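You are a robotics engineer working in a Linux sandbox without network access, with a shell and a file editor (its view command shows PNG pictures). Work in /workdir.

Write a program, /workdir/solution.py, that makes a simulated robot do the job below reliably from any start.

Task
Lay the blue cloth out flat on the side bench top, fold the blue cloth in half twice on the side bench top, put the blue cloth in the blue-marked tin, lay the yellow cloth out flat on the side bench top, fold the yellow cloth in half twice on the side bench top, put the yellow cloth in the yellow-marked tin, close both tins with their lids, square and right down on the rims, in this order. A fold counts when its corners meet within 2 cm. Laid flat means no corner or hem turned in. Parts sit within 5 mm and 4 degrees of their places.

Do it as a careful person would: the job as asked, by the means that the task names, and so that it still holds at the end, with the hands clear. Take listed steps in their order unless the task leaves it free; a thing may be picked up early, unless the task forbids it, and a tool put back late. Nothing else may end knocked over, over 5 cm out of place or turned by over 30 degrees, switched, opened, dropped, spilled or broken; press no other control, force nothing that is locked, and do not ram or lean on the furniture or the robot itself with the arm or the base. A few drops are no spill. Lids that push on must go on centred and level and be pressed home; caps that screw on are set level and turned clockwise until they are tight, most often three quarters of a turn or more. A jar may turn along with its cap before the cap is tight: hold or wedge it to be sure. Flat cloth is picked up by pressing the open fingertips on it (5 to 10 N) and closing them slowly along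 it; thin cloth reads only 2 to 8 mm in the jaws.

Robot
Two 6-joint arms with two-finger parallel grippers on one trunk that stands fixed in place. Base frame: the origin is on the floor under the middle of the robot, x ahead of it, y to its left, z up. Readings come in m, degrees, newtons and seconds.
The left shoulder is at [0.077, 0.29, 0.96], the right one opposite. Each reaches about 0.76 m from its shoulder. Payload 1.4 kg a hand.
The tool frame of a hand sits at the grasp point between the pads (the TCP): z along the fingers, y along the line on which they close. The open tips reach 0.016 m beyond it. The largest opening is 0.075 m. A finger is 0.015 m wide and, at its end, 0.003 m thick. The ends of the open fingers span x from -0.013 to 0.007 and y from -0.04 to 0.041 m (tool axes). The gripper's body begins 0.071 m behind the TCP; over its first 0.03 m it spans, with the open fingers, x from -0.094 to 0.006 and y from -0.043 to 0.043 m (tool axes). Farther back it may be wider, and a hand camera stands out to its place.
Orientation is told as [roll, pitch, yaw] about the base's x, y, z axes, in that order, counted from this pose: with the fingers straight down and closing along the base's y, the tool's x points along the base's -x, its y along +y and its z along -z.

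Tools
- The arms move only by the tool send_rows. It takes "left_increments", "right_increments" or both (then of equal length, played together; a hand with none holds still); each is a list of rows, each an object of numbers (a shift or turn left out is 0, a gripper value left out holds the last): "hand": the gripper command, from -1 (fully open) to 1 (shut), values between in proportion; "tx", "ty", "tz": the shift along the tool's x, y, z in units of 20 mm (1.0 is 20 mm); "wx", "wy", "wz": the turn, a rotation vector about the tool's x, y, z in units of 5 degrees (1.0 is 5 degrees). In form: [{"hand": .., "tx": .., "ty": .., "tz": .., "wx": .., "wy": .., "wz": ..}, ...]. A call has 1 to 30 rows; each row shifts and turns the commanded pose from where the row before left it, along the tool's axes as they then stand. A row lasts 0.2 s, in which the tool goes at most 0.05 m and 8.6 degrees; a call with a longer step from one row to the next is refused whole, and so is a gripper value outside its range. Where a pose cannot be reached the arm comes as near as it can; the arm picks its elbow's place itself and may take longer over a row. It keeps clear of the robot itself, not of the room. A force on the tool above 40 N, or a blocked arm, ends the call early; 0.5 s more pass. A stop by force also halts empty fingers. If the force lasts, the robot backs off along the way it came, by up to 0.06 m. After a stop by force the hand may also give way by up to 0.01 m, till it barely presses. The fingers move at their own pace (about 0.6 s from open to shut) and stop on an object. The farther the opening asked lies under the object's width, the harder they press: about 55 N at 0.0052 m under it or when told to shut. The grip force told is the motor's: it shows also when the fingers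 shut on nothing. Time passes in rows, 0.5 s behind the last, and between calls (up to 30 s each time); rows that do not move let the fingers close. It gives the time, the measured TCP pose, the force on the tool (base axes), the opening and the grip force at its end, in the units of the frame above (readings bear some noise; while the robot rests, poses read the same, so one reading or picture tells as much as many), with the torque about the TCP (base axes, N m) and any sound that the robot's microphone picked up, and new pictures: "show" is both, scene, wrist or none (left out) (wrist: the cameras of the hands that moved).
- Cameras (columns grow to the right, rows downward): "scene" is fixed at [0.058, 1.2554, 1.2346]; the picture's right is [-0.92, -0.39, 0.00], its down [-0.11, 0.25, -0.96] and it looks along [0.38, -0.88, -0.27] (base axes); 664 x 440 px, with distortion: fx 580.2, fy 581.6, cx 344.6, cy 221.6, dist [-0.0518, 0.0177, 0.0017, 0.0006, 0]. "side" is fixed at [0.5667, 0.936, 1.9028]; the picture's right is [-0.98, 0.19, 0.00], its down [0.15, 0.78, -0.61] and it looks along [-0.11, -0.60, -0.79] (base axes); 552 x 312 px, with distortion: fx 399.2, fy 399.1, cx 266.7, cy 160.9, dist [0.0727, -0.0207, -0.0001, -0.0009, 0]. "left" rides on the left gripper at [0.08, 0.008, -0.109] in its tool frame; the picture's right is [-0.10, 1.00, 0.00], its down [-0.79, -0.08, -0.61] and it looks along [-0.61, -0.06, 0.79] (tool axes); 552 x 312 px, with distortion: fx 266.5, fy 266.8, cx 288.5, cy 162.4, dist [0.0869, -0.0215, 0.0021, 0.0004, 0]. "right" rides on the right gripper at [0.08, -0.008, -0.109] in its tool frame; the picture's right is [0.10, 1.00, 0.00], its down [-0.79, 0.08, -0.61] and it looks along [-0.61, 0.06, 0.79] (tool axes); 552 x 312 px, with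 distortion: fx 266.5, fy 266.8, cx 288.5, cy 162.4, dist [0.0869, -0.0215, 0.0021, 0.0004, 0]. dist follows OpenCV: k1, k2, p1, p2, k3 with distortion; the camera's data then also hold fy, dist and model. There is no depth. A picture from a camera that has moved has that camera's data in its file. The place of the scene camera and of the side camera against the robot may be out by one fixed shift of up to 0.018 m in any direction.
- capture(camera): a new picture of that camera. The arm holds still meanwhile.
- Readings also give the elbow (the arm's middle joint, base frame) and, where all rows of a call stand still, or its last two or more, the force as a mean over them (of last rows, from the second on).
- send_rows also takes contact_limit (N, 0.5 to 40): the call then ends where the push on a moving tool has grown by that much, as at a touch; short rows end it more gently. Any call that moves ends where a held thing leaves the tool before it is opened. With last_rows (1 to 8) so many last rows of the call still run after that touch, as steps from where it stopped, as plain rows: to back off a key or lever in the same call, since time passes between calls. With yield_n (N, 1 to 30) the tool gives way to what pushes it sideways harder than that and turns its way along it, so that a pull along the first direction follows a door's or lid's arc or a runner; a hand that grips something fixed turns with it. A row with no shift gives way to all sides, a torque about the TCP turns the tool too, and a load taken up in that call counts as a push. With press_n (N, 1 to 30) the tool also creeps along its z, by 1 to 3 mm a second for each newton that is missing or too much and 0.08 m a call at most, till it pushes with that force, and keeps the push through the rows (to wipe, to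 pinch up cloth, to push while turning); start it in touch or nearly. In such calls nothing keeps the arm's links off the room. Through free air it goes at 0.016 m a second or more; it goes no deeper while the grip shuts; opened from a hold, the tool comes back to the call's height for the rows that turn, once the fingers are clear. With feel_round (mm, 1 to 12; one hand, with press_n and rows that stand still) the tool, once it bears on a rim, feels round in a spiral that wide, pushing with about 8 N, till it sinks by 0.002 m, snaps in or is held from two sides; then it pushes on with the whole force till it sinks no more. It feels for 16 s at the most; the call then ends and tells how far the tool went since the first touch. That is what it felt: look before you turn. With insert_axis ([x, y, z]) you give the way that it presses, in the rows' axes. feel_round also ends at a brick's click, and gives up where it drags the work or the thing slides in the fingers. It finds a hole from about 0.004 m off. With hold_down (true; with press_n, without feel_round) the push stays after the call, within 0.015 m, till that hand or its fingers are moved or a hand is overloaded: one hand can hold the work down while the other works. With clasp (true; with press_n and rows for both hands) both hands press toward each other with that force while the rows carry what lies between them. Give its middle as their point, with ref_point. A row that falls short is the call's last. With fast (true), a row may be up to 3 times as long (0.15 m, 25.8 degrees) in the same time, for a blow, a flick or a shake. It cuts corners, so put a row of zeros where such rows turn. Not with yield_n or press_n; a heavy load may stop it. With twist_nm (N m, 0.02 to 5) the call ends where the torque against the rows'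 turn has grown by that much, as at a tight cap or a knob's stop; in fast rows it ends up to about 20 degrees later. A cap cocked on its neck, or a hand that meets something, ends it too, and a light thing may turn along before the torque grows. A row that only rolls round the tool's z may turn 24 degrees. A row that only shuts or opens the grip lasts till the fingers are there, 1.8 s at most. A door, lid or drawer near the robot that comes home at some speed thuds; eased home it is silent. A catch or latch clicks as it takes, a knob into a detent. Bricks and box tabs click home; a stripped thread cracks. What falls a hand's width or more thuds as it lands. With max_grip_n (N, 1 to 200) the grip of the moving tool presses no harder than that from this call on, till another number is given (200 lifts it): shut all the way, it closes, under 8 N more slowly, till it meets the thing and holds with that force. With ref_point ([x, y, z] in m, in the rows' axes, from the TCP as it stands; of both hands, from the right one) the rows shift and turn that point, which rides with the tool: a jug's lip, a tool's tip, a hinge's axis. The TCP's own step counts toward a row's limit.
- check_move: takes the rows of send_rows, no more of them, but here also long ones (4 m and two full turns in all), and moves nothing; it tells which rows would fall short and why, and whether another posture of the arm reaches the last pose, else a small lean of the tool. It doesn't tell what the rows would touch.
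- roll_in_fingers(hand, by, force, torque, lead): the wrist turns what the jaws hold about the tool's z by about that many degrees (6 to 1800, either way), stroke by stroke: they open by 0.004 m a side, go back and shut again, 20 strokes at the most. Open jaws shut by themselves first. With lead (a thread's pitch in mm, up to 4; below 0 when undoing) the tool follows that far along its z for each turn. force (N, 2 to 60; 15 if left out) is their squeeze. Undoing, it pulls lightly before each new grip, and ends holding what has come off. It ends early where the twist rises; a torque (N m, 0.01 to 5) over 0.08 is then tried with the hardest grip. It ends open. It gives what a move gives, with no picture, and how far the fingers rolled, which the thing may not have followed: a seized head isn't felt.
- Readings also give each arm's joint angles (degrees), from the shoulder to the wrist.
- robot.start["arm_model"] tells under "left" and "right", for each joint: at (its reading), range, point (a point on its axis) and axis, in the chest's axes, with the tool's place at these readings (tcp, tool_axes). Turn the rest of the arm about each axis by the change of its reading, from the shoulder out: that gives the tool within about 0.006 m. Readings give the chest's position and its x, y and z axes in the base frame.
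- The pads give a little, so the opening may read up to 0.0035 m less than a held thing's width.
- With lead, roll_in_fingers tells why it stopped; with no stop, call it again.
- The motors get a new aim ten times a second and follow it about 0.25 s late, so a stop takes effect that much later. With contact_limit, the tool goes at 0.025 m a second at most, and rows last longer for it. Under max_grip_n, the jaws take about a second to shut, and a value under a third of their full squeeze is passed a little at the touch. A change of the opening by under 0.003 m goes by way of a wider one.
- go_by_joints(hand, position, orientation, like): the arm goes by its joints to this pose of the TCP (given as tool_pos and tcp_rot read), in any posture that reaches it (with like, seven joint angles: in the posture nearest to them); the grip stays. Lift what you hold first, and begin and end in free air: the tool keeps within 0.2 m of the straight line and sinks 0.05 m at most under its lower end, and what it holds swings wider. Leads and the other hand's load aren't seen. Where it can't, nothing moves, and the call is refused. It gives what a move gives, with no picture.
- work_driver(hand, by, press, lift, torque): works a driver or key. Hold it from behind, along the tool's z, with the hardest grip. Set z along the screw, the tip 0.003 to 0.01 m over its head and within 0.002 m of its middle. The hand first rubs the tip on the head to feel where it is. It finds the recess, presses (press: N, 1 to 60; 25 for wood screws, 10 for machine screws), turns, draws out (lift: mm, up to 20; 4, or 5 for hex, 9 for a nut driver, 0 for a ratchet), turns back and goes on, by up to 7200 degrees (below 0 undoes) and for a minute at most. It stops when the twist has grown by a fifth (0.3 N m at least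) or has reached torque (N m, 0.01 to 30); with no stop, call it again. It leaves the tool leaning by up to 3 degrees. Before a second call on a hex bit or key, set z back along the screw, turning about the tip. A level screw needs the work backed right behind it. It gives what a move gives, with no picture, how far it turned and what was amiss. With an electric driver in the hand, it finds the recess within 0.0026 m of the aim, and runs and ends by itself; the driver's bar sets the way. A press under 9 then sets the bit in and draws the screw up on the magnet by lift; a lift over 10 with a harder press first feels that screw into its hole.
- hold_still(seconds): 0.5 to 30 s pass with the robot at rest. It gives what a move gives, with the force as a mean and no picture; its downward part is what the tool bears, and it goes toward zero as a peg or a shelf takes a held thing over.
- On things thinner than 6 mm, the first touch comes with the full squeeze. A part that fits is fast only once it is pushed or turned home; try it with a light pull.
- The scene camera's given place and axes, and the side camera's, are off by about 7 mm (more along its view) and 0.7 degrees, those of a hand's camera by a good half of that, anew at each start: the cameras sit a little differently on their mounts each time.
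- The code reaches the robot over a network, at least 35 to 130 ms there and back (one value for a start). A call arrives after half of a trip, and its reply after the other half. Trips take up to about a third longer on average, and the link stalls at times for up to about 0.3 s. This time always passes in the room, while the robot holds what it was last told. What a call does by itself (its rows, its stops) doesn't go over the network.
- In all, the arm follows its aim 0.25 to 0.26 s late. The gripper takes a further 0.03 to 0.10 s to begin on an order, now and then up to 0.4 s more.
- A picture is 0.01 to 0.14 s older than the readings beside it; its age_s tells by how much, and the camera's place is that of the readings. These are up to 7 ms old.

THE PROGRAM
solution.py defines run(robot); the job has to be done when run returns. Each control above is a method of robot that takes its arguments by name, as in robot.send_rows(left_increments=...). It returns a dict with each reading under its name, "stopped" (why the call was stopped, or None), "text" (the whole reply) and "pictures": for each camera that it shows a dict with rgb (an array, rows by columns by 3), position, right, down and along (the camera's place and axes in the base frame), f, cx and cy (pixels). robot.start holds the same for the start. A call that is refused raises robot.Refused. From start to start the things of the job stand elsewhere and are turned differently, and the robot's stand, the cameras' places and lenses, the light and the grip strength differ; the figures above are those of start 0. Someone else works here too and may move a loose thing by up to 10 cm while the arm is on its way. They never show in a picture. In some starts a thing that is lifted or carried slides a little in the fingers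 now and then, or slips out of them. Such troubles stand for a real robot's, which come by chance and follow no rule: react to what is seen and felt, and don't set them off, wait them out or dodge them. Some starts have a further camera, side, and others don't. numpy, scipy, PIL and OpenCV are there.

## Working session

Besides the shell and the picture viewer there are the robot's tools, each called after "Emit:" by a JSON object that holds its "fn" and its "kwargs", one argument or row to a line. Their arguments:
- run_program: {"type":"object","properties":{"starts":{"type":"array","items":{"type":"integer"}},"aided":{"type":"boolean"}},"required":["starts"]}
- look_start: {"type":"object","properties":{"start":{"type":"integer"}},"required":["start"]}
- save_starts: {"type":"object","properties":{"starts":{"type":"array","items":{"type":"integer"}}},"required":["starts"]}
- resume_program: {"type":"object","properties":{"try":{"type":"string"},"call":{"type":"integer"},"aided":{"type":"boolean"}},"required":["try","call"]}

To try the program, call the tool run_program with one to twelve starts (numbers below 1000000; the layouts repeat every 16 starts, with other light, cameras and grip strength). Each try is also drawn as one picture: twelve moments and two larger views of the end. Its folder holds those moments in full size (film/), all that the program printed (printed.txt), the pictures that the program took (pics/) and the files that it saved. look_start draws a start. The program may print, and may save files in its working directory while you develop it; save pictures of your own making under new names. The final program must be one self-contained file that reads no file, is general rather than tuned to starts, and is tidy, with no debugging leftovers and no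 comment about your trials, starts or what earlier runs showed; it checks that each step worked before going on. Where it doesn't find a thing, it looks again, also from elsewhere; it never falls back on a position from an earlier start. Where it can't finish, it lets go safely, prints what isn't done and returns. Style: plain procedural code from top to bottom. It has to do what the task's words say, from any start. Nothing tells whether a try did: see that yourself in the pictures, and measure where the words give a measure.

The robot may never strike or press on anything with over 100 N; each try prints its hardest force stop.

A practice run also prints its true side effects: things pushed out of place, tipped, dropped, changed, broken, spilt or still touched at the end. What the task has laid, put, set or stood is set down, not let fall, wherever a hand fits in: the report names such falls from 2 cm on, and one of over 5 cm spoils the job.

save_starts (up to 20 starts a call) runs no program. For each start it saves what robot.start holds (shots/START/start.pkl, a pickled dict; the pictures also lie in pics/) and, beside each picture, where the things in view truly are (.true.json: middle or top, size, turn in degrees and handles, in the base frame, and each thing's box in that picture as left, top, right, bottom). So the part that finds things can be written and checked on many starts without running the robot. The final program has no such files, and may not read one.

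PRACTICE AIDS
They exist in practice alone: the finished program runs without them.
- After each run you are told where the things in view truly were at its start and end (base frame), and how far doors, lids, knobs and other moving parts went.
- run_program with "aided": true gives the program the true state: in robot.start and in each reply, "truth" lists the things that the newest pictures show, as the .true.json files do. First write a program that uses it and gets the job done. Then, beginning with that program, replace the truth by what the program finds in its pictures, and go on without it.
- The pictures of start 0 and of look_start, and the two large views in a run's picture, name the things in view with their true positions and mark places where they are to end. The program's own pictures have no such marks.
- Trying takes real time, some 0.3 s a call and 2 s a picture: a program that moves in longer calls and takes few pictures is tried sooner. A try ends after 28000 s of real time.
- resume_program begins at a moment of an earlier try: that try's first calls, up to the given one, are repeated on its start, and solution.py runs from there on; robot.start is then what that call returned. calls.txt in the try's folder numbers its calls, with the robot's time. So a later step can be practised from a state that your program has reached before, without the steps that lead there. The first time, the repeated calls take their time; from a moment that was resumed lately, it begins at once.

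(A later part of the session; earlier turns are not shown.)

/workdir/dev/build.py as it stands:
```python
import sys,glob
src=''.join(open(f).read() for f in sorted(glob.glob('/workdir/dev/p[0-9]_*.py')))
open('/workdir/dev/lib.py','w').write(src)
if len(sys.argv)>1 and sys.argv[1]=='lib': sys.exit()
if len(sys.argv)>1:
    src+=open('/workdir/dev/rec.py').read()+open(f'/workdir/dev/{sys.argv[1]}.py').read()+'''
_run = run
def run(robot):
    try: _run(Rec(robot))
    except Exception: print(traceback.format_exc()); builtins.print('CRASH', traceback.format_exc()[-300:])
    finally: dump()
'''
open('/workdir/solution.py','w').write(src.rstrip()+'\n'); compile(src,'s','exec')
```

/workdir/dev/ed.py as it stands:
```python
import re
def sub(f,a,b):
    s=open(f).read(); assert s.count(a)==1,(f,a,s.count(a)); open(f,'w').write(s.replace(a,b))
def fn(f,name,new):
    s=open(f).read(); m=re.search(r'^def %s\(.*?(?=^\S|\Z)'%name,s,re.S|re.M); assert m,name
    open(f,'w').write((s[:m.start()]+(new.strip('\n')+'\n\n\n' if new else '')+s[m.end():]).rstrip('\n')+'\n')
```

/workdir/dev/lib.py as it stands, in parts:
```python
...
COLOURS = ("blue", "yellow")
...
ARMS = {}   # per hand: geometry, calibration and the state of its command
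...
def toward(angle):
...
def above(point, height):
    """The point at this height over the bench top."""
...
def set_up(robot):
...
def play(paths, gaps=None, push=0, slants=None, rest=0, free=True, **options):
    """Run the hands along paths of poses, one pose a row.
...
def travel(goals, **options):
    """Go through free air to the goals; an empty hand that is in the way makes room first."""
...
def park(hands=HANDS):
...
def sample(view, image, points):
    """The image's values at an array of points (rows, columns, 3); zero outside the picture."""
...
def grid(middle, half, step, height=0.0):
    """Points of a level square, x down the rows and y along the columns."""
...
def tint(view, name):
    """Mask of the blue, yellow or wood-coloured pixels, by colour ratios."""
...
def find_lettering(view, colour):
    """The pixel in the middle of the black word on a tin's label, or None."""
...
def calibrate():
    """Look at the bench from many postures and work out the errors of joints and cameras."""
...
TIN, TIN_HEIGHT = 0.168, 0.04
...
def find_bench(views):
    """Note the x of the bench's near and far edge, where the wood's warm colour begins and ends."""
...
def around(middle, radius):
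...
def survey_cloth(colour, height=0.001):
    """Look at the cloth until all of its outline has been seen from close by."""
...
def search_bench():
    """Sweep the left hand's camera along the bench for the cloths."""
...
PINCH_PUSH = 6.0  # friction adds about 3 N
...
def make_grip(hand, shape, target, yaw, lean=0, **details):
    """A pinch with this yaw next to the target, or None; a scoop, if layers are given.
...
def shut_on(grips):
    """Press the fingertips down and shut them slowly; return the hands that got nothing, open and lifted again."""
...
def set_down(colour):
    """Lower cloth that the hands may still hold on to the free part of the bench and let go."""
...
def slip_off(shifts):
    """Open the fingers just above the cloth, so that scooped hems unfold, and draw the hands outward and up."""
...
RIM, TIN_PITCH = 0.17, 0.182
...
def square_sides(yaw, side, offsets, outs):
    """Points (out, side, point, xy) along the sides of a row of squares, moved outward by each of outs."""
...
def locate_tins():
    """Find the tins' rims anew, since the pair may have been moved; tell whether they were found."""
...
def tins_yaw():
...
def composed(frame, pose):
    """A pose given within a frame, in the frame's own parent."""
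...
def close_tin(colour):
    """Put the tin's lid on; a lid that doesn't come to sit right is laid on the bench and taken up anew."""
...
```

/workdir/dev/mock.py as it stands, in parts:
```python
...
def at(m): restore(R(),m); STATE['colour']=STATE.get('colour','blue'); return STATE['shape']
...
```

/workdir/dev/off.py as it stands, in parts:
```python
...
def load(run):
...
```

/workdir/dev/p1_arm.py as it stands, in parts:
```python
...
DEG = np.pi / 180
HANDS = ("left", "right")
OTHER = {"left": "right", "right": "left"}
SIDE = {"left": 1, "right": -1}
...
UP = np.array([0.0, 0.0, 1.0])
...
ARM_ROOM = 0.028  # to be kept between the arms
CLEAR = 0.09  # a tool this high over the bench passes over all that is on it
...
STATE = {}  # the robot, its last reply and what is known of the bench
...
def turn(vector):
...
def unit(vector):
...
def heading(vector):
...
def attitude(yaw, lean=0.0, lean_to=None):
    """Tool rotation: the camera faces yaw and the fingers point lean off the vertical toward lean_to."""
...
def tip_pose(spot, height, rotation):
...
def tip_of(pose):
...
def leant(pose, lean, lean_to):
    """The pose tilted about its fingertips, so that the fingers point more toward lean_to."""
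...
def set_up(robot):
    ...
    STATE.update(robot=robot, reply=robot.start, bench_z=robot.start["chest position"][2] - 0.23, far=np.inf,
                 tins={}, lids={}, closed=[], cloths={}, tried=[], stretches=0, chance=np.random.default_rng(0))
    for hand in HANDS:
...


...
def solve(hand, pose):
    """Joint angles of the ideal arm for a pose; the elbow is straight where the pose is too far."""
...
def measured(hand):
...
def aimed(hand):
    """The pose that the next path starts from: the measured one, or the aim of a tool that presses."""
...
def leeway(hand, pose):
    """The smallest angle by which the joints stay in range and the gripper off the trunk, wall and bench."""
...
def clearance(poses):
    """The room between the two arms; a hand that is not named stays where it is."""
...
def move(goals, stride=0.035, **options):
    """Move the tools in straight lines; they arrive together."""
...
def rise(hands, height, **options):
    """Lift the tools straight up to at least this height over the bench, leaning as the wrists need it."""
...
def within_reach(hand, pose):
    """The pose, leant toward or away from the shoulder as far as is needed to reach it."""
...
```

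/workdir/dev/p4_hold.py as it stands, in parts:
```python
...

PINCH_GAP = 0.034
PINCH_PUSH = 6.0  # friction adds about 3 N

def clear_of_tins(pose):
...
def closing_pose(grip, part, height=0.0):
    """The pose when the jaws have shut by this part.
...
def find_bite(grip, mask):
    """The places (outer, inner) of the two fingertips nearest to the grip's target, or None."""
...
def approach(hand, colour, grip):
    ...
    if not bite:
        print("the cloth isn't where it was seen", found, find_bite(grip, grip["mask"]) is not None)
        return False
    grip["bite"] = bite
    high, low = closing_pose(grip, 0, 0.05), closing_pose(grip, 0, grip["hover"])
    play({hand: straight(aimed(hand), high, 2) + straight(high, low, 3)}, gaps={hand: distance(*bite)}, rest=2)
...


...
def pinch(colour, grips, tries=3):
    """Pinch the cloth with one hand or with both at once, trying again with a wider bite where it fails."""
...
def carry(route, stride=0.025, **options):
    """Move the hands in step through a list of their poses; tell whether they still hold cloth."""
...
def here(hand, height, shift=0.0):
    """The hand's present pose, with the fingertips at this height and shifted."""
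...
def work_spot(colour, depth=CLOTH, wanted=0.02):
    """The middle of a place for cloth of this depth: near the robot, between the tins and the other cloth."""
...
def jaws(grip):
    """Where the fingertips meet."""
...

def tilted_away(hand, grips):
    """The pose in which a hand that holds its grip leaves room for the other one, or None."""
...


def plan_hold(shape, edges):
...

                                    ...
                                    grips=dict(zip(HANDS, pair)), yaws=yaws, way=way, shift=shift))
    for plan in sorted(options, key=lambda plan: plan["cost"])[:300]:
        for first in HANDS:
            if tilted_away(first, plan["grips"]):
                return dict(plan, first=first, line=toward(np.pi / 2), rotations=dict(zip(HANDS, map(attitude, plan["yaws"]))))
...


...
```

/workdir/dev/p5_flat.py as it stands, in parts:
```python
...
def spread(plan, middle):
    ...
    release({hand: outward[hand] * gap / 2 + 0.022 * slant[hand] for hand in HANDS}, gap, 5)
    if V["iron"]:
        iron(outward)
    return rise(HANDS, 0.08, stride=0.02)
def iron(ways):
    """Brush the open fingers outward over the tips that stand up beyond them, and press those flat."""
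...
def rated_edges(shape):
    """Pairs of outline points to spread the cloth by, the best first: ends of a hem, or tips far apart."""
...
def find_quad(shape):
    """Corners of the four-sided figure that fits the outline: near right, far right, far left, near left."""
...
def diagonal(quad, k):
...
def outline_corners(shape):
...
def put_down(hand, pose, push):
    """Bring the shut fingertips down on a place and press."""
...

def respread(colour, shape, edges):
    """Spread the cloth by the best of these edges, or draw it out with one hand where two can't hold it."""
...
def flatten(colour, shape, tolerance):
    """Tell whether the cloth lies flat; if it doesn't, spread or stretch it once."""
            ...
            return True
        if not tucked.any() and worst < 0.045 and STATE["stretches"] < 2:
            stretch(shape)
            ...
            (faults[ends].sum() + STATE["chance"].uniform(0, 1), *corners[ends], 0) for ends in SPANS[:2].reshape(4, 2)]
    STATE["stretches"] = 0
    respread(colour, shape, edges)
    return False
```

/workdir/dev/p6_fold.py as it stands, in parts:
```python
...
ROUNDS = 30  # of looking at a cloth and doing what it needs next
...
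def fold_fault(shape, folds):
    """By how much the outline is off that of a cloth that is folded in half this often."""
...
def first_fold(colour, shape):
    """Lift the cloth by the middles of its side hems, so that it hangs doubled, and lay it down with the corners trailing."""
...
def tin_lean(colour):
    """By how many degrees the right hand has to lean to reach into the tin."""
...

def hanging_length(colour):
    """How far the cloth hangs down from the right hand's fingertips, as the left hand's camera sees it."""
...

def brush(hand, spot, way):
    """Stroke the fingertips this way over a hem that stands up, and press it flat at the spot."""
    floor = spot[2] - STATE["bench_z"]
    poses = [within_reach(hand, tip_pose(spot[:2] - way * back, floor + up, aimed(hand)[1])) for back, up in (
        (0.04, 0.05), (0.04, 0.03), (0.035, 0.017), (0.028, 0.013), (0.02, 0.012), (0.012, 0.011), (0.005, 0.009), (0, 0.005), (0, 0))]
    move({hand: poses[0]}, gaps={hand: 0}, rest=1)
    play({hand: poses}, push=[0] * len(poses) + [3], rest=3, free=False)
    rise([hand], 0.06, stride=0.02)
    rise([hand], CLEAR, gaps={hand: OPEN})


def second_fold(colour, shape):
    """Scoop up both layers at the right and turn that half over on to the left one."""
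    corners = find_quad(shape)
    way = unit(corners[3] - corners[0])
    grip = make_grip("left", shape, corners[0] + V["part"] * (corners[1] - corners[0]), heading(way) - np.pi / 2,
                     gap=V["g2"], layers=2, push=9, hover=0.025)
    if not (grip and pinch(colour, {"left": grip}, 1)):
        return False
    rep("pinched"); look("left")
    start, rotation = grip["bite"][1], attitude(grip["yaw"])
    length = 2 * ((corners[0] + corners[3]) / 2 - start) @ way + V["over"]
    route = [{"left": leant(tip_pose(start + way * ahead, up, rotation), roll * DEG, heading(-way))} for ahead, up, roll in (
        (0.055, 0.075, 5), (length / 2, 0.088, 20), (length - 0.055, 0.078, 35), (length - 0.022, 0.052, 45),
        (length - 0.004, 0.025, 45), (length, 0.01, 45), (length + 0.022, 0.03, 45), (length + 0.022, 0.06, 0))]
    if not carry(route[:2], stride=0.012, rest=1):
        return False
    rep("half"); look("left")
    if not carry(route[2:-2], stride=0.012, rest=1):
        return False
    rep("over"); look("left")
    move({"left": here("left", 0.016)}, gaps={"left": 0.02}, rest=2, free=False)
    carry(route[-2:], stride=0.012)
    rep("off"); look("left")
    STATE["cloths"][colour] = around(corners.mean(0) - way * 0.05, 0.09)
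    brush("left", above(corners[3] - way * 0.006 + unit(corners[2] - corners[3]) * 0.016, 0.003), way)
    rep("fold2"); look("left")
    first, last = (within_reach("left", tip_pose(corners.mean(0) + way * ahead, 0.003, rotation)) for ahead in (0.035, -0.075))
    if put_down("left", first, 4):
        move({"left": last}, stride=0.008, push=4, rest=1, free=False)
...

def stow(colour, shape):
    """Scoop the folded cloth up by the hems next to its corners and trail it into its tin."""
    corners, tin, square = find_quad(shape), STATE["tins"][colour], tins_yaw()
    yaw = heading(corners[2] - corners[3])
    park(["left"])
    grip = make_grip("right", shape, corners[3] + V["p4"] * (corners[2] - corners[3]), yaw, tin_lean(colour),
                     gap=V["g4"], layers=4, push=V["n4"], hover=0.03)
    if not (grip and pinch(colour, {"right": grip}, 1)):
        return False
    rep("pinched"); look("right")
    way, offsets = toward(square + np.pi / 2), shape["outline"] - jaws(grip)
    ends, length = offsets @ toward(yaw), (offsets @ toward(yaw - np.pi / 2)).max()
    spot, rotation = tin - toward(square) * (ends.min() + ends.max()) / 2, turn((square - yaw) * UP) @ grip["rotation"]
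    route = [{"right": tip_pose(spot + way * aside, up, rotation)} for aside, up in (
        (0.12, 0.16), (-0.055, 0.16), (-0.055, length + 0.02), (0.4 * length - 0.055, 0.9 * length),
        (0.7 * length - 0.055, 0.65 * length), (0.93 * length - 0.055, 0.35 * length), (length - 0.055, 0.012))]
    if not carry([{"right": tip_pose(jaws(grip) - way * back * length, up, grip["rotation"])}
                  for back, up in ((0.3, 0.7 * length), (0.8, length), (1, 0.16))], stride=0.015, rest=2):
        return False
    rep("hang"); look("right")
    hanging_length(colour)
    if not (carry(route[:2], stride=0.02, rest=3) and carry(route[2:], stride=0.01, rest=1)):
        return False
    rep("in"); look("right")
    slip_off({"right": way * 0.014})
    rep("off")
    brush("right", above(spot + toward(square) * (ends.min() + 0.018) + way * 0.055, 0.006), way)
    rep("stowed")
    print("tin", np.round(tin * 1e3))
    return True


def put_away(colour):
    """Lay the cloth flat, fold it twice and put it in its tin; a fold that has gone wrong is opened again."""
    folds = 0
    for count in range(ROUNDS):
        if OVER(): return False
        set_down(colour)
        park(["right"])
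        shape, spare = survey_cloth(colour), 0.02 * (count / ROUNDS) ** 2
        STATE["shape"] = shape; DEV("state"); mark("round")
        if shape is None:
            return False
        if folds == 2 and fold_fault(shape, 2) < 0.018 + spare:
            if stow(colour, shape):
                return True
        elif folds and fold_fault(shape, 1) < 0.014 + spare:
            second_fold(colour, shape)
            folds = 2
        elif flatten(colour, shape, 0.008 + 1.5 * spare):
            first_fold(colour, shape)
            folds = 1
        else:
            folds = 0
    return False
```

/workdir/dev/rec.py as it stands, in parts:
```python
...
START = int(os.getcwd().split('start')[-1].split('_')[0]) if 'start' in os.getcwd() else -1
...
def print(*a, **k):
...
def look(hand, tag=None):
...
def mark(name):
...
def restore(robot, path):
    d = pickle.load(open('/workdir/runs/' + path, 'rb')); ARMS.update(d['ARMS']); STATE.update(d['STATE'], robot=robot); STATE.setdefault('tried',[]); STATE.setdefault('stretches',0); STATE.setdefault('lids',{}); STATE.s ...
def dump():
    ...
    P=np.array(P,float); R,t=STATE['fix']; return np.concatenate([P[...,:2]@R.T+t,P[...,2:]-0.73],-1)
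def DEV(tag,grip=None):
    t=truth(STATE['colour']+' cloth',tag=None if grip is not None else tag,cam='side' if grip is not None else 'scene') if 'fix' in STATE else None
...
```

```bash
cd /workdir/dev; python3 - <<'E'
from ed import *
sub('p4_hold.py','PINCH_GAP = 0.034\nPINCH_PUSH = 6.0','PINCH_GAP = 0.042\nPINCH_PUSH = 8.0')
fn('p4_hold.py','tilted_away','''
def tilted_away(hand, grips, drag):
    """The pose in which a hand that holds its grip leaves room for the other one, or None.

    The first pinch drags the other hand's place closer by so much.
    """
    grip, other = grips[hand], grips[OTHER[hand]]
    between = unit(jaws(other) - jaws(grip))
    for spare, lean, way in itertools.product((0.02, 0.003), range(0, 57, 8), (heading(between), -SIDE[hand] * np.pi / 2)):
        pose = within_reach(hand, leant(closing_pose(grip, 1, 0.006), lean * DEG, way))
        if leeway(hand, pose) > 0 and clear_of_tins(pose) and all(
                clearance({hand: pose, OTHER[hand]: tip_pose(jaws(other) - between * drag, height, other["rotation"])}) > ARM_ROOM + spare
                for height in (0, 0.04, 0.08)):
            return pose
    return None
''')
sub('p4_hold.py','''    for plan in sorted(options, key=lambda plan: plan["cost"])[:300]:
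        for first in HANDS:
            if tilted_away(first, plan["grips"]):''','''    for plan in sorted(options, key=lambda plan: plan["cost"])[:400]:
        for first in HANDS:
            if tilted_away(first, plan["grips"], 0.022):''')
sub('p4_hold.py','''    return pinch(colour, {first: grips[first]}) and carry([{first: tilted_away(first, grips) or here(first, 0.006)}]) \\
        and pinch(colour, {OTHER[first]: grips[OTHER[first]]})''','''    return pinch(colour, {first: grips[first]}) and any(
        (pose := tilted_away(first, grips, drag)) and carry([{first: pose}]) and pinch(colour, {OTHER[first]: grips[OTHER[first]]}, 2)
        for drag in (0.022, 0, -0.008))''')
sub('p4_hold.py','''        print("the cloth isn't where it was seen", found, find_bite(grip, grip["mask"]) is not None)
        return False''','''        print("the cloth isn't where it was seen", found, find_bite(grip, grip["mask"]) is not None)
        grip["bite"] = find_bite(grip, grip["mask"]) or grip["bite"]
        rise([hand], CLEAR)
        return False''')
sub('p5_flat.py','def respread(','''def riding(hand, spot, frames):
    """Lists of poses, each with its cost, in which the hand presses on the spot while the cloth slides through the frames."""
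    found = []
    for yaw, lean in itertools.product(np.arange(-180, 180, 20) * DEG, (0, 14 * DEG, 26 * DEG)):
        upright = [composed(frame, tip_pose(spot, 0, attitude(yaw))) for frame in frames]
        if all(abs(solve(hand, pose)[5]) < 115 * DEG for pose in upright):
            poses = [within_reach(hand, leant(pose, lean, np.pi)) for pose in upright]
            if all(leeway(hand, pose) > 0 and clear_of_tins(pose) for pose in poses):
                found.append((max(np.arccos(min(-pose[1][2, 2], 1)) for pose in poses), poses))
    return found


def slide(goals, stride):
    """Slide the cloth on under both hands' fingertips."""
    apart_way = unit(tip_of(goals["left"]) - tip_of(goals["right"]))[:2]
    return move(goals, stride, push=3, slants={hand: 0.3 * SIDE[hand] * apart_way for hand in HANDS}, rest=1, free=False)


def comb(colour, shape, k):
    """Slide a corner whose tip is tucked under just past the bench's edge and back, so that the edge hooks the tip out."""
    quad, home = find_quad(shape), work_spot(colour)
    out, middle = diagonal(quad, k), quad.mean(0)
    tip = quad[k] - out * np.clip(2 * (quad[k] - outline_corners(shape)[k]) @ out, 0.021, 0.043)
    swing = np.copysign(V["comb"] * DEG, out[1]) - heading(out)
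    edge = np.array([STATE["near"] - (turn(swing * UP)[:2, :2] @ (tip - middle))[0], home[1]])
    stops = [(middle + (home - middle) * part, swing * part) for part in (0, 1 / 3, 2 / 3, 1)]
    stops += [(edge - [0.012, 0], swing), (home, np.copysign(135 * DEG, out[1]) - heading(out))]
    frames = [composed((np.r_[spot, 0], turn(angle * UP)), (-np.r_[middle, 0], np.eye(3))) for spot, angle in stops]
    options = [(a[0] + b[0], dict(zip(hands, (a[1], b[1])))) for hands in (HANDS, HANDS[::-1]) for a, b in
               itertools.product(riding(hands[0], tip - out * 0.05, frames), riding(hands[1], quad[k - 2] + out * 0.05, frames))]
    for _, paths in sorted(options, key=lambda option: option[0]):
        route, (lead, other) = [dict(zip(paths, poses)) for poses in zip(*paths.values())], paths
        lifted = [{hand: (pose[0] + up * UP, pose[1]) for (hand, pose), up in zip(route[0].items(), (0, 0.07))}]
        if all(clearance(poses) > ARM_ROOM + 0.012 for poses in route + lifted):
            break
    else:
        print("no stance to comb", len(options))
        return False
    print("comb", k, "swing %.0f lead %s cost %.0f" % (swing / DEG, lead, _ / DEG), np.round((tip - quad[k]) @ out * 1e3), "near", round(STATE["near"] * 1e3))
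    if all(put_down(hand, route[0][hand], 3) for hand in paths) and all(slide(goals, 0.014) for goals in route[1:4]):
        for beyond in V["beyond"]:
            ahead = 0.012 - beyond
            for _ in range(2):  # the hands lag behind
                slide({hand: (pose[0] + [ahead, 0, 0], pose[1]) for hand, pose in route[4].items()}, 0.012)
                ahead = 0.012 - beyond - np.clip((tip_of(measured(lead)) - tip_of(aimed(lead)))[0], 0, 0.015)
            EAR("out")
            if not slide({hand: (pose[0] + [0.06, 0, 0], pose[1]) for hand, pose in route[4].items()}, V["pace"]):
                break
            EAR("in")
        else:
            slide(route[3], 0.014)
            slide(route[5], 0.014)
    rise(HANDS, 0.03, stride=0.015)
    rise(HANDS, CLEAR, gaps=dict.fromkeys(HANDS, PINCH_GAP))
    STATE["cloths"][colour] = around(home, 0.16)
    return True


def respread(''')
sub('p5_flat.py','''        if not tucked.any() and worst''','''        if tucked.any() and worst < 0.06 and STATE["combings"] < 1 + tucked.sum():
            STATE["combings"] += 1
            if any(comb(colour, shape, k) for k in (0, 3, 1, 2) if tucked[k]):
                return False
        if not tucked.any() and worst''')
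sub('p5_flat.py','''    STATE["stretches"] = 0
''','''    STATE.update(stretches=0, combings=0)
''')
sub('p1_arm.py','stretches=0, chance','stretches=0, combings=0,\n                 chance')
sub('rec.py',"STATE.setdefault('stretches',0);","STATE.setdefault('stretches',0); STATE.setdefault('combings',0);")
open('rec.py','a').write('''def EAR(tag):
    n=STATE['colour']+' cloth'; t=truth(n,cam='scene',tag='ear '+tag) or truth(n)
    if not t: return
    c=mine(t['own_corners'])*1e3; k=1 if c[1,0]<c[3,0] else 3
    print(' ear',tag,'x %.0f z %.0f diag %.0f'%(c[k,0]-STATE['near']*1e3,c[k,2],np.linalg.norm(c[1]-c[3])),'lag',[round((tip_of(measured(h))-tip_of(aimed(h)))[0]*1e3) for h in HANDS])
''')
E
cat > x_flat.py <<'E'

LIMIT=1050
def OVER(): return STATE['reply']['time']>LIMIT
V=dict(iron=1,part=.25,g2=.036,over=.002,p4=.4,g4=.044,n4=11,comb=155,beyond=(.004,.011,.018),pace=.005)
def run(robot):
    begin(robot)
E
python3 build.py x_flat; ls ../runs/067_start{14,16,21,4}/mark* | tr '\n' ' ' | sed 's/..\/runs\/067_//g'; python3 mock.py <<'E'
for m in ('067_start14/mark_326.pkl','067_start16/mark_331.pkl','067_start21/mark_438.pkl'):
  for a in (155,135):
    for k in range(4):
        s=at(m); V['comb']=a
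        if '21' in m: STATE['near']=.163
        t=STATE['reply']['time']; c=time.process_time(); comb(STATE['colour'],s,k); print('  T %.0f cpu %.1f'%(STATE['reply']['time']-t,time.process_time()-c))
E
```

```text
start14/mark_108.pkl start14/mark_141.pkl start14/mark_175.pkl start14/mark_205.pkl start14/mark_231.pkl start14/mark_282.pkl start14/mark_326.pkl start14/mark_372.pkl start14/mark_405.pkl start14/mark_448.pkl start14/mark_491.pkl start14/mark_534.pkl start14/mark_566.pkl start14/mark_71.pkl start14/mark_84.pkl start16/mark_127.pkl start16/mark_157.pkl start16/mark_206.pkl start16/mark_248.pkl start16/mark_290.pkl start16/mark_331.pkl start16/mark_362.pkl start16/mark_405.pkl start16/mark_438.pkl start16/mark_480.pkl start16/mark_511.pkl start16/mark_68.pkl start16/mark_81.pkl start21/mark_110.pkl start21/mark_155.pkl start21/mark_186.pkl start21/mark_218.pkl start21/mark_267.pkl start21/mark_311.pkl start21/mark_355.pkl start21/mark_397.pkl start21/mark_438.pkl start21/mark_479.pkl start21/mark_68.pkl start21/mark_81.pkl start4/mark_120.pkl start4/mark_154.pkl start4/mark_190.pkl start4/mark_225.pkl start4/mark_277.pkl start4/mark_321.pkl start4/mark_382.pkl start4/mark_428.pkl start4/mark_477.pkl start4/mark_519.pkl start4/mark_565.pkl start4/mark_71.pkl start4/mark_84.pkl [0 616s 2r] comb 0 swing -25 lead right cost 12 -29.0 near 196
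[0 640s 2r] LEEWAY right -16.316844459000944 ['comb', 'slide', 'move', 'play']
[0 646s 2r] LEEWAY right -16.316844459000745 ['comb', 'slide', 'move', 'play']
[0 652s 2r] LEEWAY right -16.31684445900085 ['comb', 'slide', 'move', 'play']
[0 661s 2r]   T 45 cpu 2.1
[0 616s 3r] comb 1 swing -116 lead right cost 40 -21.0 near 196
[0 643s 4r] LEEWAY left -43.26920176804778 ['comb', 'slide', 'move', 'play']
[0 649s 4r] LEEWAY left -43.26920176949165 ['comb', 'slide', 'move', 'play']
[0 656s 4r] LEEWAY left -43.26920176680027 ['comb', 'slide', 'move', 'play']
[0 666s 4r]   T 50 cpu 1.5
[0 616s 5r] comb 2 swing 104 lead left cost 24 -21.0 near 196
[0 639s 5r] LEEWAY right -26.345527189959288 ['comb', 'slide', 'move', 'play']
[0 645s 5r] LEEWAY right -26.34552718995945 ['comb', 'slide', 'move', 'play']
[0 651s 5r] LEEWAY right -26.345527189959288 ['comb', 'slide', 'move', 'play']
[0 660s 5r]   T 44 cpu 1.6
[0 616s 7r] comb 3 swing 15 lead left cost 18 -21.0 near 196
[0 636s 8r] LEEWAY right -26.432507173367966 ['comb', 'slide', 'move', 'play']
[0 642s 8r] LEEWAY right -26.432507173367966 ['comb', 'slide', 'move', 'play']
[0 648s 8r] LEEWAY right -26.432507173367966 ['comb', 'slide', 'move', 'play']
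[0 656s 8r]   T 40 cpu 2.4
[0 616s 10r] comb 0 swing -5 lead right cost 14 -29.0 near 196
[0 659s 10r]   T 43 cpu 2.1
[0 616s 11r] comb 1 swing -96 lead right cost 15 -21.0 near 196
[0 663s 11r]   T 47 cpu 1.7
[0 616s 13r] comb 2 swing 84 lead left cost 20 -21.0 near 196
[0 638s 13r] LEEWAY right -12.06455169831649 ['comb', 'slide', 'move', 'play']
[0 644s 13r] LEEWAY right -12.06455169831649 ['comb', 'slide', 'move', 'play']
[0 650s 13r] LEEWAY right -12.06455169831649 ['comb', 'slide', 'move', 'play']
[0 659s 13r]   T 43 cpu 1.6
[0 616s 15r] comb 3 swing -5 lead left cost 8 -21.0 near 196
[0 655s 15r]   T 39 cpu 2.4
[0 677s 18r] comb 0 swing -23 lead right cost 8 -21.0 near 267
[0 699s 18r] LEEWAY left -42.35641693491523 ['comb', 'slide', 'move', 'play']
[0 705s 18r] LEEWAY left -42.356415807567856 ['comb', 'slide', 'move', 'play']
[0 712s 18r] LEEWAY left -42.356417048196654 ['comb', 'slide', 'move', 'play']
[0 721s 18r]   T 44 cpu 2.3
[0 677s 19r] comb 1 swing -111 lead right cost 20 -21.0 near 267
[0 703s 19r] LEEWAY left -42.3605312859999 ['comb', 'slide', 'move', 'play']
[0 709s 19r] LEEWAY left -42.36053016476208 ['comb', 'slide', 'move', 'play']
[0 716s 19r] LEEWAY left -42.36053139996411 ['comb', 'slide', 'move', 'play']
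[0 725s 19r]   T 48 cpu 1.4
[0 677s 21r] comb 2 swing 109 lead left cost 18 -21.0 near 267
[0 698s 21r] LEEWAY right -42.55394371816121 ['comb', 'slide', 'move', 'play']
[0 704s 21r] LEEWAY right -42.55394371816121 ['comb', 'slide', 'move', 'play']
[0 711s 21r] LEEWAY right -42.55394371816121 ['comb', 'slide', 'move', 'play']
[0 720s 21r]   T 43 cpu 1.6
[0 677s 23r] comb 3 swing 17 lead left cost 10 -21.0 near 267
[0 698s 23r] LEEWAY right -42.52915715854867 ['comb', 'slide', 'move', 'play']
[0 705s 23r] LEEWAY right -42.529156787920535 ['comb', 'slide', 'move', 'play']
[0 712s 23r] LEEWAY right -42.52915722379659 ['comb', 'slide', 'move', 'play']
[0 721s 23r]   T 44 cpu 2.1
[0 677s 25r] comb 0 swing -3 lead right cost 0 -21.0 near 267
[0 720s 25r]   T 43 cpu 2.3
[0 677s 26r] comb 1 swing -91 lead right cost 10 -21.0 near 267
[0 723s 27r]   T 46 cpu 1.4
[0 677s 28r] comb 2 swing 89 lead left cost 10 -21.0 near 267
[0 697s 28r] LEEWAY right -42.52506851683093 ['comb', 'slide', 'move', 'play']
[0 703s 28r] LEEWAY right -42.52506851683093 ['comb', 'slide', 'move', 'play']
[0 710s 28r] LEEWAY right -42.52506851683093 ['comb', 'slide', 'move', 'play']
[0 718s 28r]   T 41 cpu 1.7
[0 677s 30r] comb 3 swing -3 lead left cost 0 -21.0 near 267
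[0 717s 30r]   T 40 cpu 2.1
[0 915s 32r] comb 0 swing -19 lead right cost 38 -21.0 near 163
[0 931s 32r] LEEWAY left -2.0681276451912067 ['comb', 'slide', 'move', 'play']
[0 934s 32r] LEEWAY left -2.0681276451912067 ['comb', 'slide', 'move', 'play']
[0 935s 32r] LEEWAY left -41.421343227704384 ['comb', 'slide', 'move', 'play']
[0 941s 32r] LEEWAY left -41.421343232325185 ['comb', 'slide', 'move', 'play']
[0 948s 32r] LEEWAY left -41.421343226292706 ['comb', 'slide', 'move', 'play']
[0 957s 32r]   T 42 cpu 2.2
[0 915s 34r] no stance to comb 291
[0 915s 34r]   T 0 cpu 1.3
[0 915s 35r] no stance to comb 141
[0 915s 35r]   T 0 cpu 1.2
[0 915s 37r] comb 3 swing 21 lead left cost 28 -21.0 near 163
[0 934s 37r] LEEWAY right -4.227636663266825 ['comb', 'slide', 'move', 'play']
[0 940s 37r] LEEWAY right -4.227636663266825 ['comb', 'slide', 'move', 'play']
[0 946s 37r] LEEWAY right -4.227636663266825 ['comb', 'slide', 'move', 'play']
[0 955s 37r]   T 40 cpu 2.1
[0 915s 39r] comb 0 swing 1 lead right cost 26 -21.0 near 163
[0 955s 40r]   T 40 cpu 2.5
[0 915s 41r] comb 1 swing -86 lead right cost 30 -21.0 near 163
[0 962s 41r]   T 47 cpu 1.5
[0 915s 43r] no stance to comb 202
[0 915s 43r]   T 0 cpu 1.4
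[0 915s 45r] comb 3 swing 1 lead left cost 17 -21.0 near 163
[0 954s 45r]   T 39 cpu 2.3
```

```bash
cd /workdir/dev; python3 - <<'E'
from ed import *
sub('p5_flat.py','''    apart_way = unit(tip_of(goals["left"]) - tip_of(goals["right"]))[:2]
    return move(goals, stride, push=3, slants={hand: 0.3 * SIDE[hand] * apart_way for hand in HANDS}, rest=1, free=False)''','''    line = unit(tip_of(goals["left"]) - tip_of(goals["right"]))[:2]
    return move({hand: within_reach(hand, (pose[0] + [ahead, 0, 0], pose[1])) for hand, pose in goals.items()}, stride,
                push=3, slants={hand: 0.3 * SIDE[hand] * line for hand in HANDS}, rest=1, free=False)''')
sub('p5_flat.py','def slide(goals, stride):','def slide(goals, ahead=0.0, stride=0.014):')
s=open('p5_flat.py').read()
s=s.replace('slide(goals, 0.014)','slide(goals)').replace('slide(route[3], 0.014)','slide(route[3])').replace('slide(route[5], 0.014)','slide(route[5])')
s=s.replace('slide({hand: (pose[0] + [ahead, 0, 0], pose[1]) for hand, pose in route[4].items()}, 0.012)','slide(route[4], ahead)')
s=s.replace('slide({hand: (pose[0] + [0.06, 0, 0], pose[1]) for hand, pose in route[4].items()}, V["pace"])','slide(route[4], 0.06, V["pace"])')
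open('p5_flat.py','w').write(s)
E
python3 build.py lib; python3 - <<'E'
from off import *
ims=[]
for r in ['068_start13','069_start13','070_start13','076_start13','077_start13','078_start13']:
    D=load(r); V=D['views']
    for i,v in enumerate(V):
        if v['tag'] in('half','hang') and (v['tag']=='half' and r<'073' or r>'075' and v['tag']=='hang'):
            w=V[i+1]; ims.append(label(w['rgb'],r[:3]+v['tag']))
sheet(ims,3,'/workdir/view/a.png',400)
E
grep -h -E "half|\] hang" ../runs/0{68,69,70,76,77,78}*/log.txt | cut -c1-150
```

```text
[16 790s 804r] half pairs 7 [349,173,1]+[-5,-2,5] 20 [354,30,101]+[-12,7,14] top 115 0.3 [378,45,89]2.3
[59 853s 892r] hang all 39 at [349,132] [[-7,-24,7],[-14,6,29],[9,10,2],[12,8,0]] top 143 0.12 [371,121,123]9.7
[59 853s 892r] hang wanted 78
[61 858s 901r] hangs [(np.int64(134), np.int64(144), np.int64(14908))]
[16 792s 31r] half pairs 8 [344,168,1]+[-6,-2,5] 16 [346,45,93]+[-5,-3,15] top 108 0.31 [363,45,91]3.1
[59 854s 111r] hang all 91 at [369,111] [[-33,-9,33],[-7,27,75],[32,6,0],[8,-24,1]] top 172 0.13 [380,102,150]9.0
[59 854s 111r] hang wanted 81
[61 858s 117r] hangs [(np.int64(168), np.int64(118), np.int64(15764))]
[16 789s 32r] half pairs 6 [349,179,1]+[-4,-1,5] 148 [322,-52,1]+[23,105,102] top 106 0.42 [370,46,89]1.6
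[54 841s 95r] hang pairs 30 [366,125,1]+[-19,10,21] 112 [337,73,10]+[-37,16,104] top 180 0.14 [344,83,152]2.0
[54 841s 95r] hang wanted 106
[56 844s 100r] hangs [(np.int64(168), np.int64(114), np.int64(14080))]
[16 794s 37r] half pairs 6 [338,159,1]+[-4,0,5] 23 [351,47,90]+[-2,11,20] top 110 0.31 [360,45,85]2.7
[64 868s 133r] hang all 15 at [341,-67] [[0,4,179],[3,-5,186],[-6,0,192],[2,0,183]] top 194 0.08 [379,-71,161]2.7
[67 873s 142r] hangs [(np.int64(72), np.int64(112), np.int64(7272))]
[21 798s 45r] half pairs 6 [338,159,1]+[-3,0,5] 30 [354,37,99]+[-3,21,21] top 120 0.29 [364,45,90]2.3
[69 870s 150r] hang pairs 3 [323,27,1]+[1,-1,3] 16 [356,-51,175]+[-15,5,2] top 178 0.2 [370,-65,159]2.0
[72 875s 161r] hangs [(np.int64(168), np.int64(136), np.int64(17828))]
[16 792s 52r] half pairs 8 [343,168,1]+[-6,-1,5] 24 [347,43,94]+[6,11,20] top 114 0.31 [367,44,90]2.7
[69 872s 233r] hang all 27 at [341,-51] [[4,10,180],[-5,-14,189],[-3,-5,190],[4,9,177]] top 191 0.1 [380,-60,161]2.7
[72 877s 248r] hangs [(np.int64(80), np.int64(118), np.int64(8148))]
```

View /workdir/view/a.png

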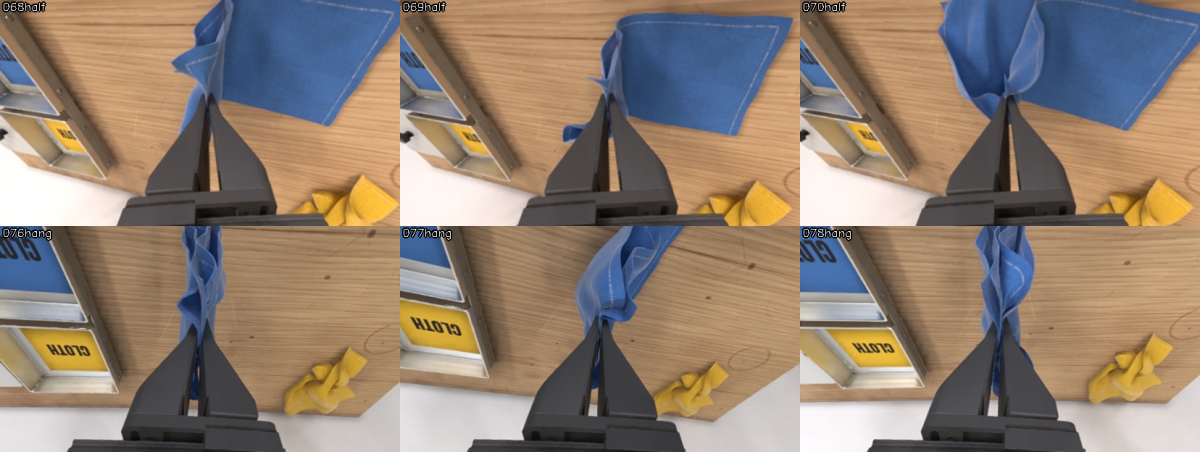

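```bash
cd /workdir/dev; python3 - <<'E'
from ed import *
fn('p6_fold.py','hanging_length','')
fn('p6_fold.py','brush','''
def brush(hand, spot, way):
    """Stroke the fingertips this way over a hem that stands up, and press it flat at the spot."""
    floor = spot[2] - STATE["bench_z"]
    poses = [within_reach(hand, tip_pose(spot[:2] - way * back, floor + up, aimed(hand)[1])) for back, up in (
        (0.06, 0.055), (0.06, 0.035), (0.055, 0.02), (0.046, 0.015), (0.037, 0.014), (0.028, 0.013), (0.02, 0.012), (0.012, 0.011),
        (0.005, 0.009), (0, 0.005), (0, 0))]
    move({hand: poses[0]}, gaps={hand: 0}, rest=1)
    play({hand: poses}, push=[0] * len(poses) + [3], rest=3, free=False)
    rise([hand], 0.06, stride=0.02)


def scoop(hand, colour, grip, back, up):
    """Scoop up the hems and peel them back; where a layer stays behind, lay the others back on it."""
    if not (grip and pinch(colour, {hand: grip}, 1)):
        return False
    rep("pinched")
    way = unit(grip["bite"][0] - grip["bite"][1])
    hem, along = grip["bite"][0] - way * 0.016, toward(grip["yaw"])
    if not carry([{hand: tip_pose(jaws(grip) - way * back, up, grip["rotation"])}], stride=0.012, rest=2):
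        return False
    view = look(hand)
    strip = np.array([[above(hem - way * inward + along * aside, 0.002) for inward in np.arange(0, 0.015, 0.002)]
                      for aside in np.arange(-0.024, 0.02, 0.002)])
    own, bare = (sample(view, mask, strip).sum() for mask in cloth_and_ground(view, colour))
    print("left behind", round(own), round(bare)); rep("peeled")
    if own <= bare / 2:
        return True
    STATE["deeper"] = min(STATE["deeper"] + 0.006, 0.012)
    if carry([{hand: tip_pose(jaws(grip) + way * ahead, height, grip["rotation"])} for ahead, height in ((-0.008, 0.035), (0.002, 0.012))],
             stride=0.01):
        slip_off({hand: way * 0.014})
        for aside in (0, -0.022):
            brush(hand, above(hem + along * aside, 0.003), way)
        rep("laid back")
    return False
''')
fn('p6_fold.py','second_fold','''
def second_fold(colour, shape):
    """Scoop up both layers at the right, turn that half over on to the left one and draw the square within the right hand's reach."""
    corners = find_quad(shape)
    way = unit(corners[3] - corners[0])
    grip = make_grip("left", shape, corners[0] + 0.25 * (corners[1] - corners[0]), heading(way) - np.pi / 2,
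                     gap=0.036 + STATE["deeper"], layers=2, push=9, hover=0.025)
    if not scoop("left", colour, grip, 0.055, 0.075):
        return False
    start, rotation = grip["bite"][1], attitude(grip["yaw"])
    length = 2 * ((corners[0] + corners[3]) / 2 - start) @ way + 0.002
    route = [{"left": leant(tip_pose(start + way * ahead, up, rotation), roll * DEG, heading(-way))} for ahead, up, roll in (
        (length / 2, 0.088, 20), (length - 0.055, 0.078, 35), (length - 0.022, 0.052, 45),
        (length - 0.004, 0.025, 45), (length, 0.01, 45), (length + 0.022, 0.03, 45), (length + 0.022, 0.06, 0))]
    if not carry(route[:-2], stride=0.012, rest=1):
        return False
    move({"left": here("left", 0.016)}, gaps={"left": 0.02}, rest=2, free=False)
    carry(route[-2:], stride=0.012)
    rep("off")
    STATE["cloths"][colour] = around(corners.mean(0) - way * 0.05, 0.09)
    brush("left", above(corners[3] - way * 0.006 + unit(corners[2] - corners[3]) * 0.016, 0.003), way)
    rep("fold2")
    first, last = (within_reach("left", tip_pose(corners.mean(0) + way * ahead, 0.003, rotation)) for ahead in (0.035, -0.075))
    if put_down("left", first, 4):
        move({"left": last}, stride=0.008, push=4, rest=1, free=False)
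    rep("drawn")
    return rise(["left"], CLEAR, stride=0.02)
''')
fn('p6_fold.py','stow','''
def stow(colour, shape):
    """Scoop the folded cloth up by the hems next to its corners and trail it into its tin; tell whether it left the bench."""
    park(["left"])
    locate_tins()
    corners, tin, square = find_quad(shape), STATE["tins"][colour], tins_yaw()
    yaw = heading(corners[2] - corners[3])
    grip = make_grip("right", shape, corners[3] + 0.4 * (corners[2] - corners[3]), yaw, tin_lean(colour),
                     gap=0.044 + STATE["deeper"], layers=4, push=11, hover=0.03)
    if not scoop("right", colour, grip, 0.038, 0.062):
        return False
    way, offsets = toward(square + np.pi / 2), shape["outline"] - jaws(grip)
    ends, length = offsets @ toward(yaw), (offsets @ toward(yaw - np.pi / 2)).max()
    spot, rotation = tin - toward(square) * (ends.min() + ends.max()) / 2, turn((square - yaw) * UP) @ grip["rotation"]
    lift = [{"right": tip_pose(jaws(grip) - way * back * length, up, grip["rotation"])} for back, up in ((0.8, length), (1, 0.16))]
    route = [{"right": tip_pose(spot + way * aside, up, rotation)} for aside, up in (
        (0.12, 0.16), (-0.055, 0.16), (-0.055, length + 0.02), (0.4 * length - 0.055, 0.9 * length),
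        (0.7 * length - 0.055, 0.65 * length), (0.93 * length - 0.055, 0.35 * length), (length - 0.055, 0.012))]
    if carry(lift, stride=0.015, rest=2) and [rep("hang")] and carry(route[:2], stride=0.02, rest=3) and carry(route[2:], stride=0.01, rest=1):
        rep("in")
        slip_off({"right": way * 0.014})
        rep("off")
        brush("right", above(spot + toward(square) * (ends.min() + 0.018) + way * 0.055, 0.006), way)
        rep("stowed")
        print("tin", np.round(tin * 1e3))
    return True


def lies_in_tin(colour):
    """Tell whether the cloth covers the word in its tin and keeps within the rim."""
    tin = STATE["tins"][colour]
    views = views_of("right", around(tin, 0.1), 3, True)
    rim = tin + square_sides(tins_yaw(), RIM, (0,), (-0.004,))[0]
    rim = np.dstack([rim, np.full(rim.shape[:2], STATE["bench_z"] + TIN_HEIGHT)])
    over = sum(sample(view, tint(view, colour), rim) for view in views) > len(views) - 0.5
    print("in tin?", np.sum(over), [find_lettering(view, colour) is None for view in views])
    return np.sum(over) < 2 and all(find_lettering(view, colour) is None for view in views)


def fetch_back(colour):
    """Pinch up a cloth that lies in or on the tins and bring it back to the free part of the bench."""
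    middle = np.mean(list(STATE["tins"].values()), axis=0)
    views = views_of("right", around(middle, 0.2), 3)
    points = grid(middle, 0.3, 0.003, 0.008)
    cloth = sum(sample(view, tint(view, colour), points) for view in views) > len(views) / 2
    off = np.min([np.abs((points[..., :2] - tin) @ turn(tins_yaw() * UP)[:2, :2]).max(2) for tin in STATE["tins"].values()], axis=0)
    if any(find_lettering(view, colour) is not None for view in views):
        cloth &= np.abs(points[..., :2] - STATE["tins"][colour]).max(2) > TIN / 2
    depth = ndimage.distance_transform_edt(cloth & (np.abs(off - TIN / 2) > 0.012)) * 0.003
    if depth.max() < 0.012:
        return False
    spot = points.reshape(-1, 3)[depth.argmax(), :2]
    yaw = heading(spot - ARMS["right"]["base"][:2])
    over = within_reach("right", tip_pose(spot, 0.02, attitude(yaw)))
    grip = dict(bite=[spot + way * toward(yaw + np.pi / 2) * PINCH_GAP / 2 for way in (1, -1)], rotation=over[1], layers=0, push=PINCH_PUSH)
    if travel({"right": tip_pose(spot, CLEAR, over[1])}, gaps={"right": PINCH_GAP}) and move({"right": over}, stride=0.015) \\
            and not shut_on({"right": grip}):
        STATE["cloths"][colour] = around(work_spot(colour), 0.16)
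        carry([{"right": here("right", 0.3)}, {"right": here("right", 0.3, work_spot(colour) - spot)}])
        set_down(colour)
    return True
''')
fn('p6_fold.py','put_away','''
def put_away(colour):
    """Lay the cloth flat, fold it twice and put it in its tin; a fold that has gone wrong is opened again."""
    folds = 0
    for count in range(ROUNDS):
        if OVER(): return False
        set_down(colour)
        park(["right"])
        shape, spare = survey_cloth(colour), 0.02 * (count / ROUNDS) ** 2
        STATE["shape"] = shape; DEV("state"); mark("round")
        if shape is None:
            park(["left"])
            if not fetch_back(colour):
                return False
            folds = 0
        elif folds == 2 and fold_fault(shape, 2) < 0.018 + spare:
            if stow(colour, shape):
                set_down(colour)
                if lies_in_tin(colour):
                    del STATE["cloths"][colour]
                    return True
                fetch_back(colour)
                folds = 0
        elif folds and fold_fault(shape, 1) < 0.014 + spare:
            if second_fold(colour, shape):
                STATE["deeper"] = 0
            folds = 2
        elif flatten(colour, shape, 0.008 + 1.5 * spare):
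            first_fold(colour, shape)
            folds, STATE["deeper"] = 1, 0
        else:
            folds = 0
    return False
''')
sub('p5_flat.py','for k in (0, 3, 1, 2) if tucked[k]','for k in (1, 2, 0, 3)[::(-1) ** STATE["combings"]] if tucked[k]')
sub('p5_flat.py','''    if V["iron"]:
        iron(outward)''','''    iron(outward)''')
open('p8_run.py','w').write('''

# ---------------------------------------------------------------- the job

def do_job():
    """Do the steps in their order; return what is left undone."""
    if not calibrate():
        return ["anything: the tins and the bench top weren't recognised"]
    find_bench(STATE["survey"])
    park(["right"])
    for colour in COLOURS:
        STATE["colour"] = colour
        for _ in range(3):
            if colour not in STATE["cloths"]:
                search_bench()
        if not (colour in STATE["cloths"] and put_away(colour)):
            return [f"folding and putting away the {each} cloth" for each in COLOURS[COLOURS.index(colour):]] + ["closing the tins"]
    park(["left"])
    return [f"closing the {colour}-marked tin" for colour in COLOURS[::-1] if not close_tin(colour)]


def run(robot):
    set_up(robot)
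    undone = do_job()
    set_down(None)
    park()
    print("not done: " + "; ".join(undone) if undone else "all steps done")
''')
E
cat > x_flat.py <<'E'

LIMIT=1050
def OVER(): return STATE['reply']['time']>LIMIT
K={4:0,7:1,14:2,36:3,39:2,21:0,53:3,16:1}.get(START,START)
V=dict(comb=(135,150)[K%2],beyond=(.004,.011,.018),pace=(.005,.011)[K//2%2])
def run(robot):
    begin(robot)
    for colour in COLOURS[::1-2*(START//16%2)]:
        STATE['colour']=colour; print('COLOUR',colour,V)
        if not put_away(colour): break
E
sed -i "s/STATE.setdefault('combings',0);/STATE.setdefault('combings',0); STATE.setdefault('deeper',0);/" rec.py
python3 build.py x_flat; ls ../runs/076*/mark*; python3 mock.py <<'E'
D=pickle.load(open('/workdir/runs/076_start13/data.pkl','rb'))
for v in D['views']: v['rgb']=cv2.imdecode(v['png'],1)
TV=D['views'][-2:]
s=at('067_start14/mark_326.pkl'); comb('blue',s,1)
s=at('067_start13/mark_380.pkl'); look=lambda *a:TV[0]; second_fold('blue',s)
import glob
s=at(glob.glob('/workdir/runs/076*/mark*')[0][14:]); locate_tins=lambda:1; print(stow('blue',s)); print(stow('yellow',s))
cloth_and_ground=lambda v,c:(np.ones((312,552)),np.zeros((312,552))); _s=sample; sample=lambda v,m,p:m; print(stow('blue',s)); sample=_s
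views_of=lambda *a:TV; print(lies_in_tin('blue')); print(lies_in_tin('yellow')); print(fetch_back('blue'),fetch_back('yellow'))
for m in ('14/mark_84','14/mark_108','14/mark_141','14/mark_372','4/mark_120','4/mark_154','4/mark_190','16/mark_127','16/mark_331'):
    s=at('067_start%s.pkl'%m); c=time.process_time(); print(m); respread(STATE['colour'],s,rated_edges(s)[:8]); print('cpu %.1f'%(time.process_time()-c))
E
```

```text
../runs/076_start13/mark_428.pklTraceback (most recent call last):
  File "/workdir/dev/mock.py", line 19, in <module>
    exec(sys.stdin.read())
    ~~~~^^^^^^^^^^^^^^^^^^
  File "<string>", line 9, in <module>
  File "<string>", line 1716, in fetch_back
  File "<string>", line 1082, in shut_on
  File "<string>", line 2073, in DEV
KeyError: 'target'
```

```bash
cd /workdir/dev; sed -i "s/^def DEV(tag,grip=None):/def DEV(tag,grip=None):\n    if grip is not None and 'target' not in grip: return/" rec.py; python3 build.py x_flat; python3 mock.py <<'E' | grep -v "no truth\|pinch " | cut -c1-120
D=pickle.load(open('/workdir/runs/076_start13/data.pkl','rb'))
for v in D['views']: v['rgb']=cv2.imdecode(v['png'],1)
TV=D['views'][-2:]
s=at('067_start14/mark_326.pkl'); comb('blue',s,1)
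s=at('067_start13/mark_380.pkl'); look=lambda *a:TV[0]; second_fold('blue',s)
import glob
s=at(glob.glob('/workdir/runs/076*/mark*')[0][14:]); locate_tins=lambda:1; print(stow('blue',s)); print(stow('yellow',s))
cloth_and_ground=lambda v,c:(np.ones((312,552)),np.zeros((312,552))); _s=sample; sample=lambda v,m,p:m; print(stow('blue',s)); sample=_s
views_of=lambda *a:TV; print(lies_in_tin('blue')); print(lies_in_tin('yellow')); print(fetch_back('blue'),fetch_back('yellow'))
for m in ('14/mark_84','14/mark_108','14/mark_141','14/mark_372','4/mark_120','4/mark_154','4/mark_190','16/mark_127','16/mark_331'):
    s=at('067_start%s.pkl'%m); c=time.process_time(); print(m); respread(STATE['colour'],s,rated_edges(s)[:8]); print('cpu %.1f'%(time.process_time()-c))
E
```

```text
[0 616s 2r] comb 1 swing -96 lead right cost 15 -21.0 near 196
[0 784s 2r] left behind 0 0
[0 861s 2r] left behind 0 0
[0 882s 2r] tin [ 392. -321.]
[0 882s 2r] True
[0 901s 2r] left behind 0 0
[0 923s 2r] tin [ 574. -324.]
[0 923s 2r] True
[0 942s 2r] left behind 172224 0
[0 960s 2r] False
[0 960s 2r] in tin? 0 [True, True]
[0 960s 2r] True
[0 960s 2r] in tin? 0 [True, True]
[0 960s 2r] True
[0 989s 3r] LEEWAY right -4.310549759331687 ['<module>', 'fetch_back', 'travel', 'play']
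[0 1017s 3r] True True
[0 163s 3r] 14/mark_84
[0 163s 3r] plan: way 1 cost 11.4
[0 208s 3r] taut at 0.313 of 0.313
[0 214s 3r] laid
[0 222s 3r] cpu 0.6
[0 204s 3r] 14/mark_108
[0 204s 4r] plan: way -1 cost 14.5
[0 264s 4r] taut at 0.311 of 0.311
[0 271s 4r] laid
[0 278s 4r] cpu 0.9
[0 272s 4r] 14/mark_141
[0 272s 5r] plan: way -1 cost 8.8
[0 328s 5r] taut at 0.306 of 0.306
[0 334s 5r] laid
[0 342s 5r] cpu 0.8
[0 702s 5r] 14/mark_372
[0 702s 6r] plan: way 1 cost 1.4
[0 752s 6r] taut at 0.311 of 0.311
[0 759s 6r] laid
[0 766s 6r] cpu 0.9
[0 224s 6r] 4/mark_120
[0 224s 7r] plan: way -1 cost 10.0
[0 286s 7r] taut at 0.316 of 0.316
[0 293s 7r] laid
[0 300s 7r] cpu 1.2
[0 279s 7r] 4/mark_154
[0 279s 7r] plan: way 1 cost 14.9
[0 339s 8r] taut at 0.315 of 0.315
[0 346s 8r] laid
[0 346s 8r] LEEWAY right -2.328445572424175 ['respread', 'spread', 'release', 'play']
[0 353s 8r] cpu 0.6
[0 342s 8r] 4/mark_190
[0 342s 8r] plan: way -1 cost 11.5
[0 405s 9r] taut at 0.311 of 0.311
[0 411s 9r] laid
[0 419s 9r] cpu 0.8
[0 258s 9r] 16/mark_127
[0 258s 9r] plan: way 1 cost 7.1
[0 320s 10r] taut at 0.312 of 0.312
[0 326s 10r] laid
[0 334s 10r] cpu 1.2
[0 677s 10r] 16/mark_331
[0 677s 11r] plan: way -1 cost 5.7
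[0 728s 11r] taut at 0.312 of 0.312
[0 735s 11r] laid
[0 742s 11r] cpu 1.2
```

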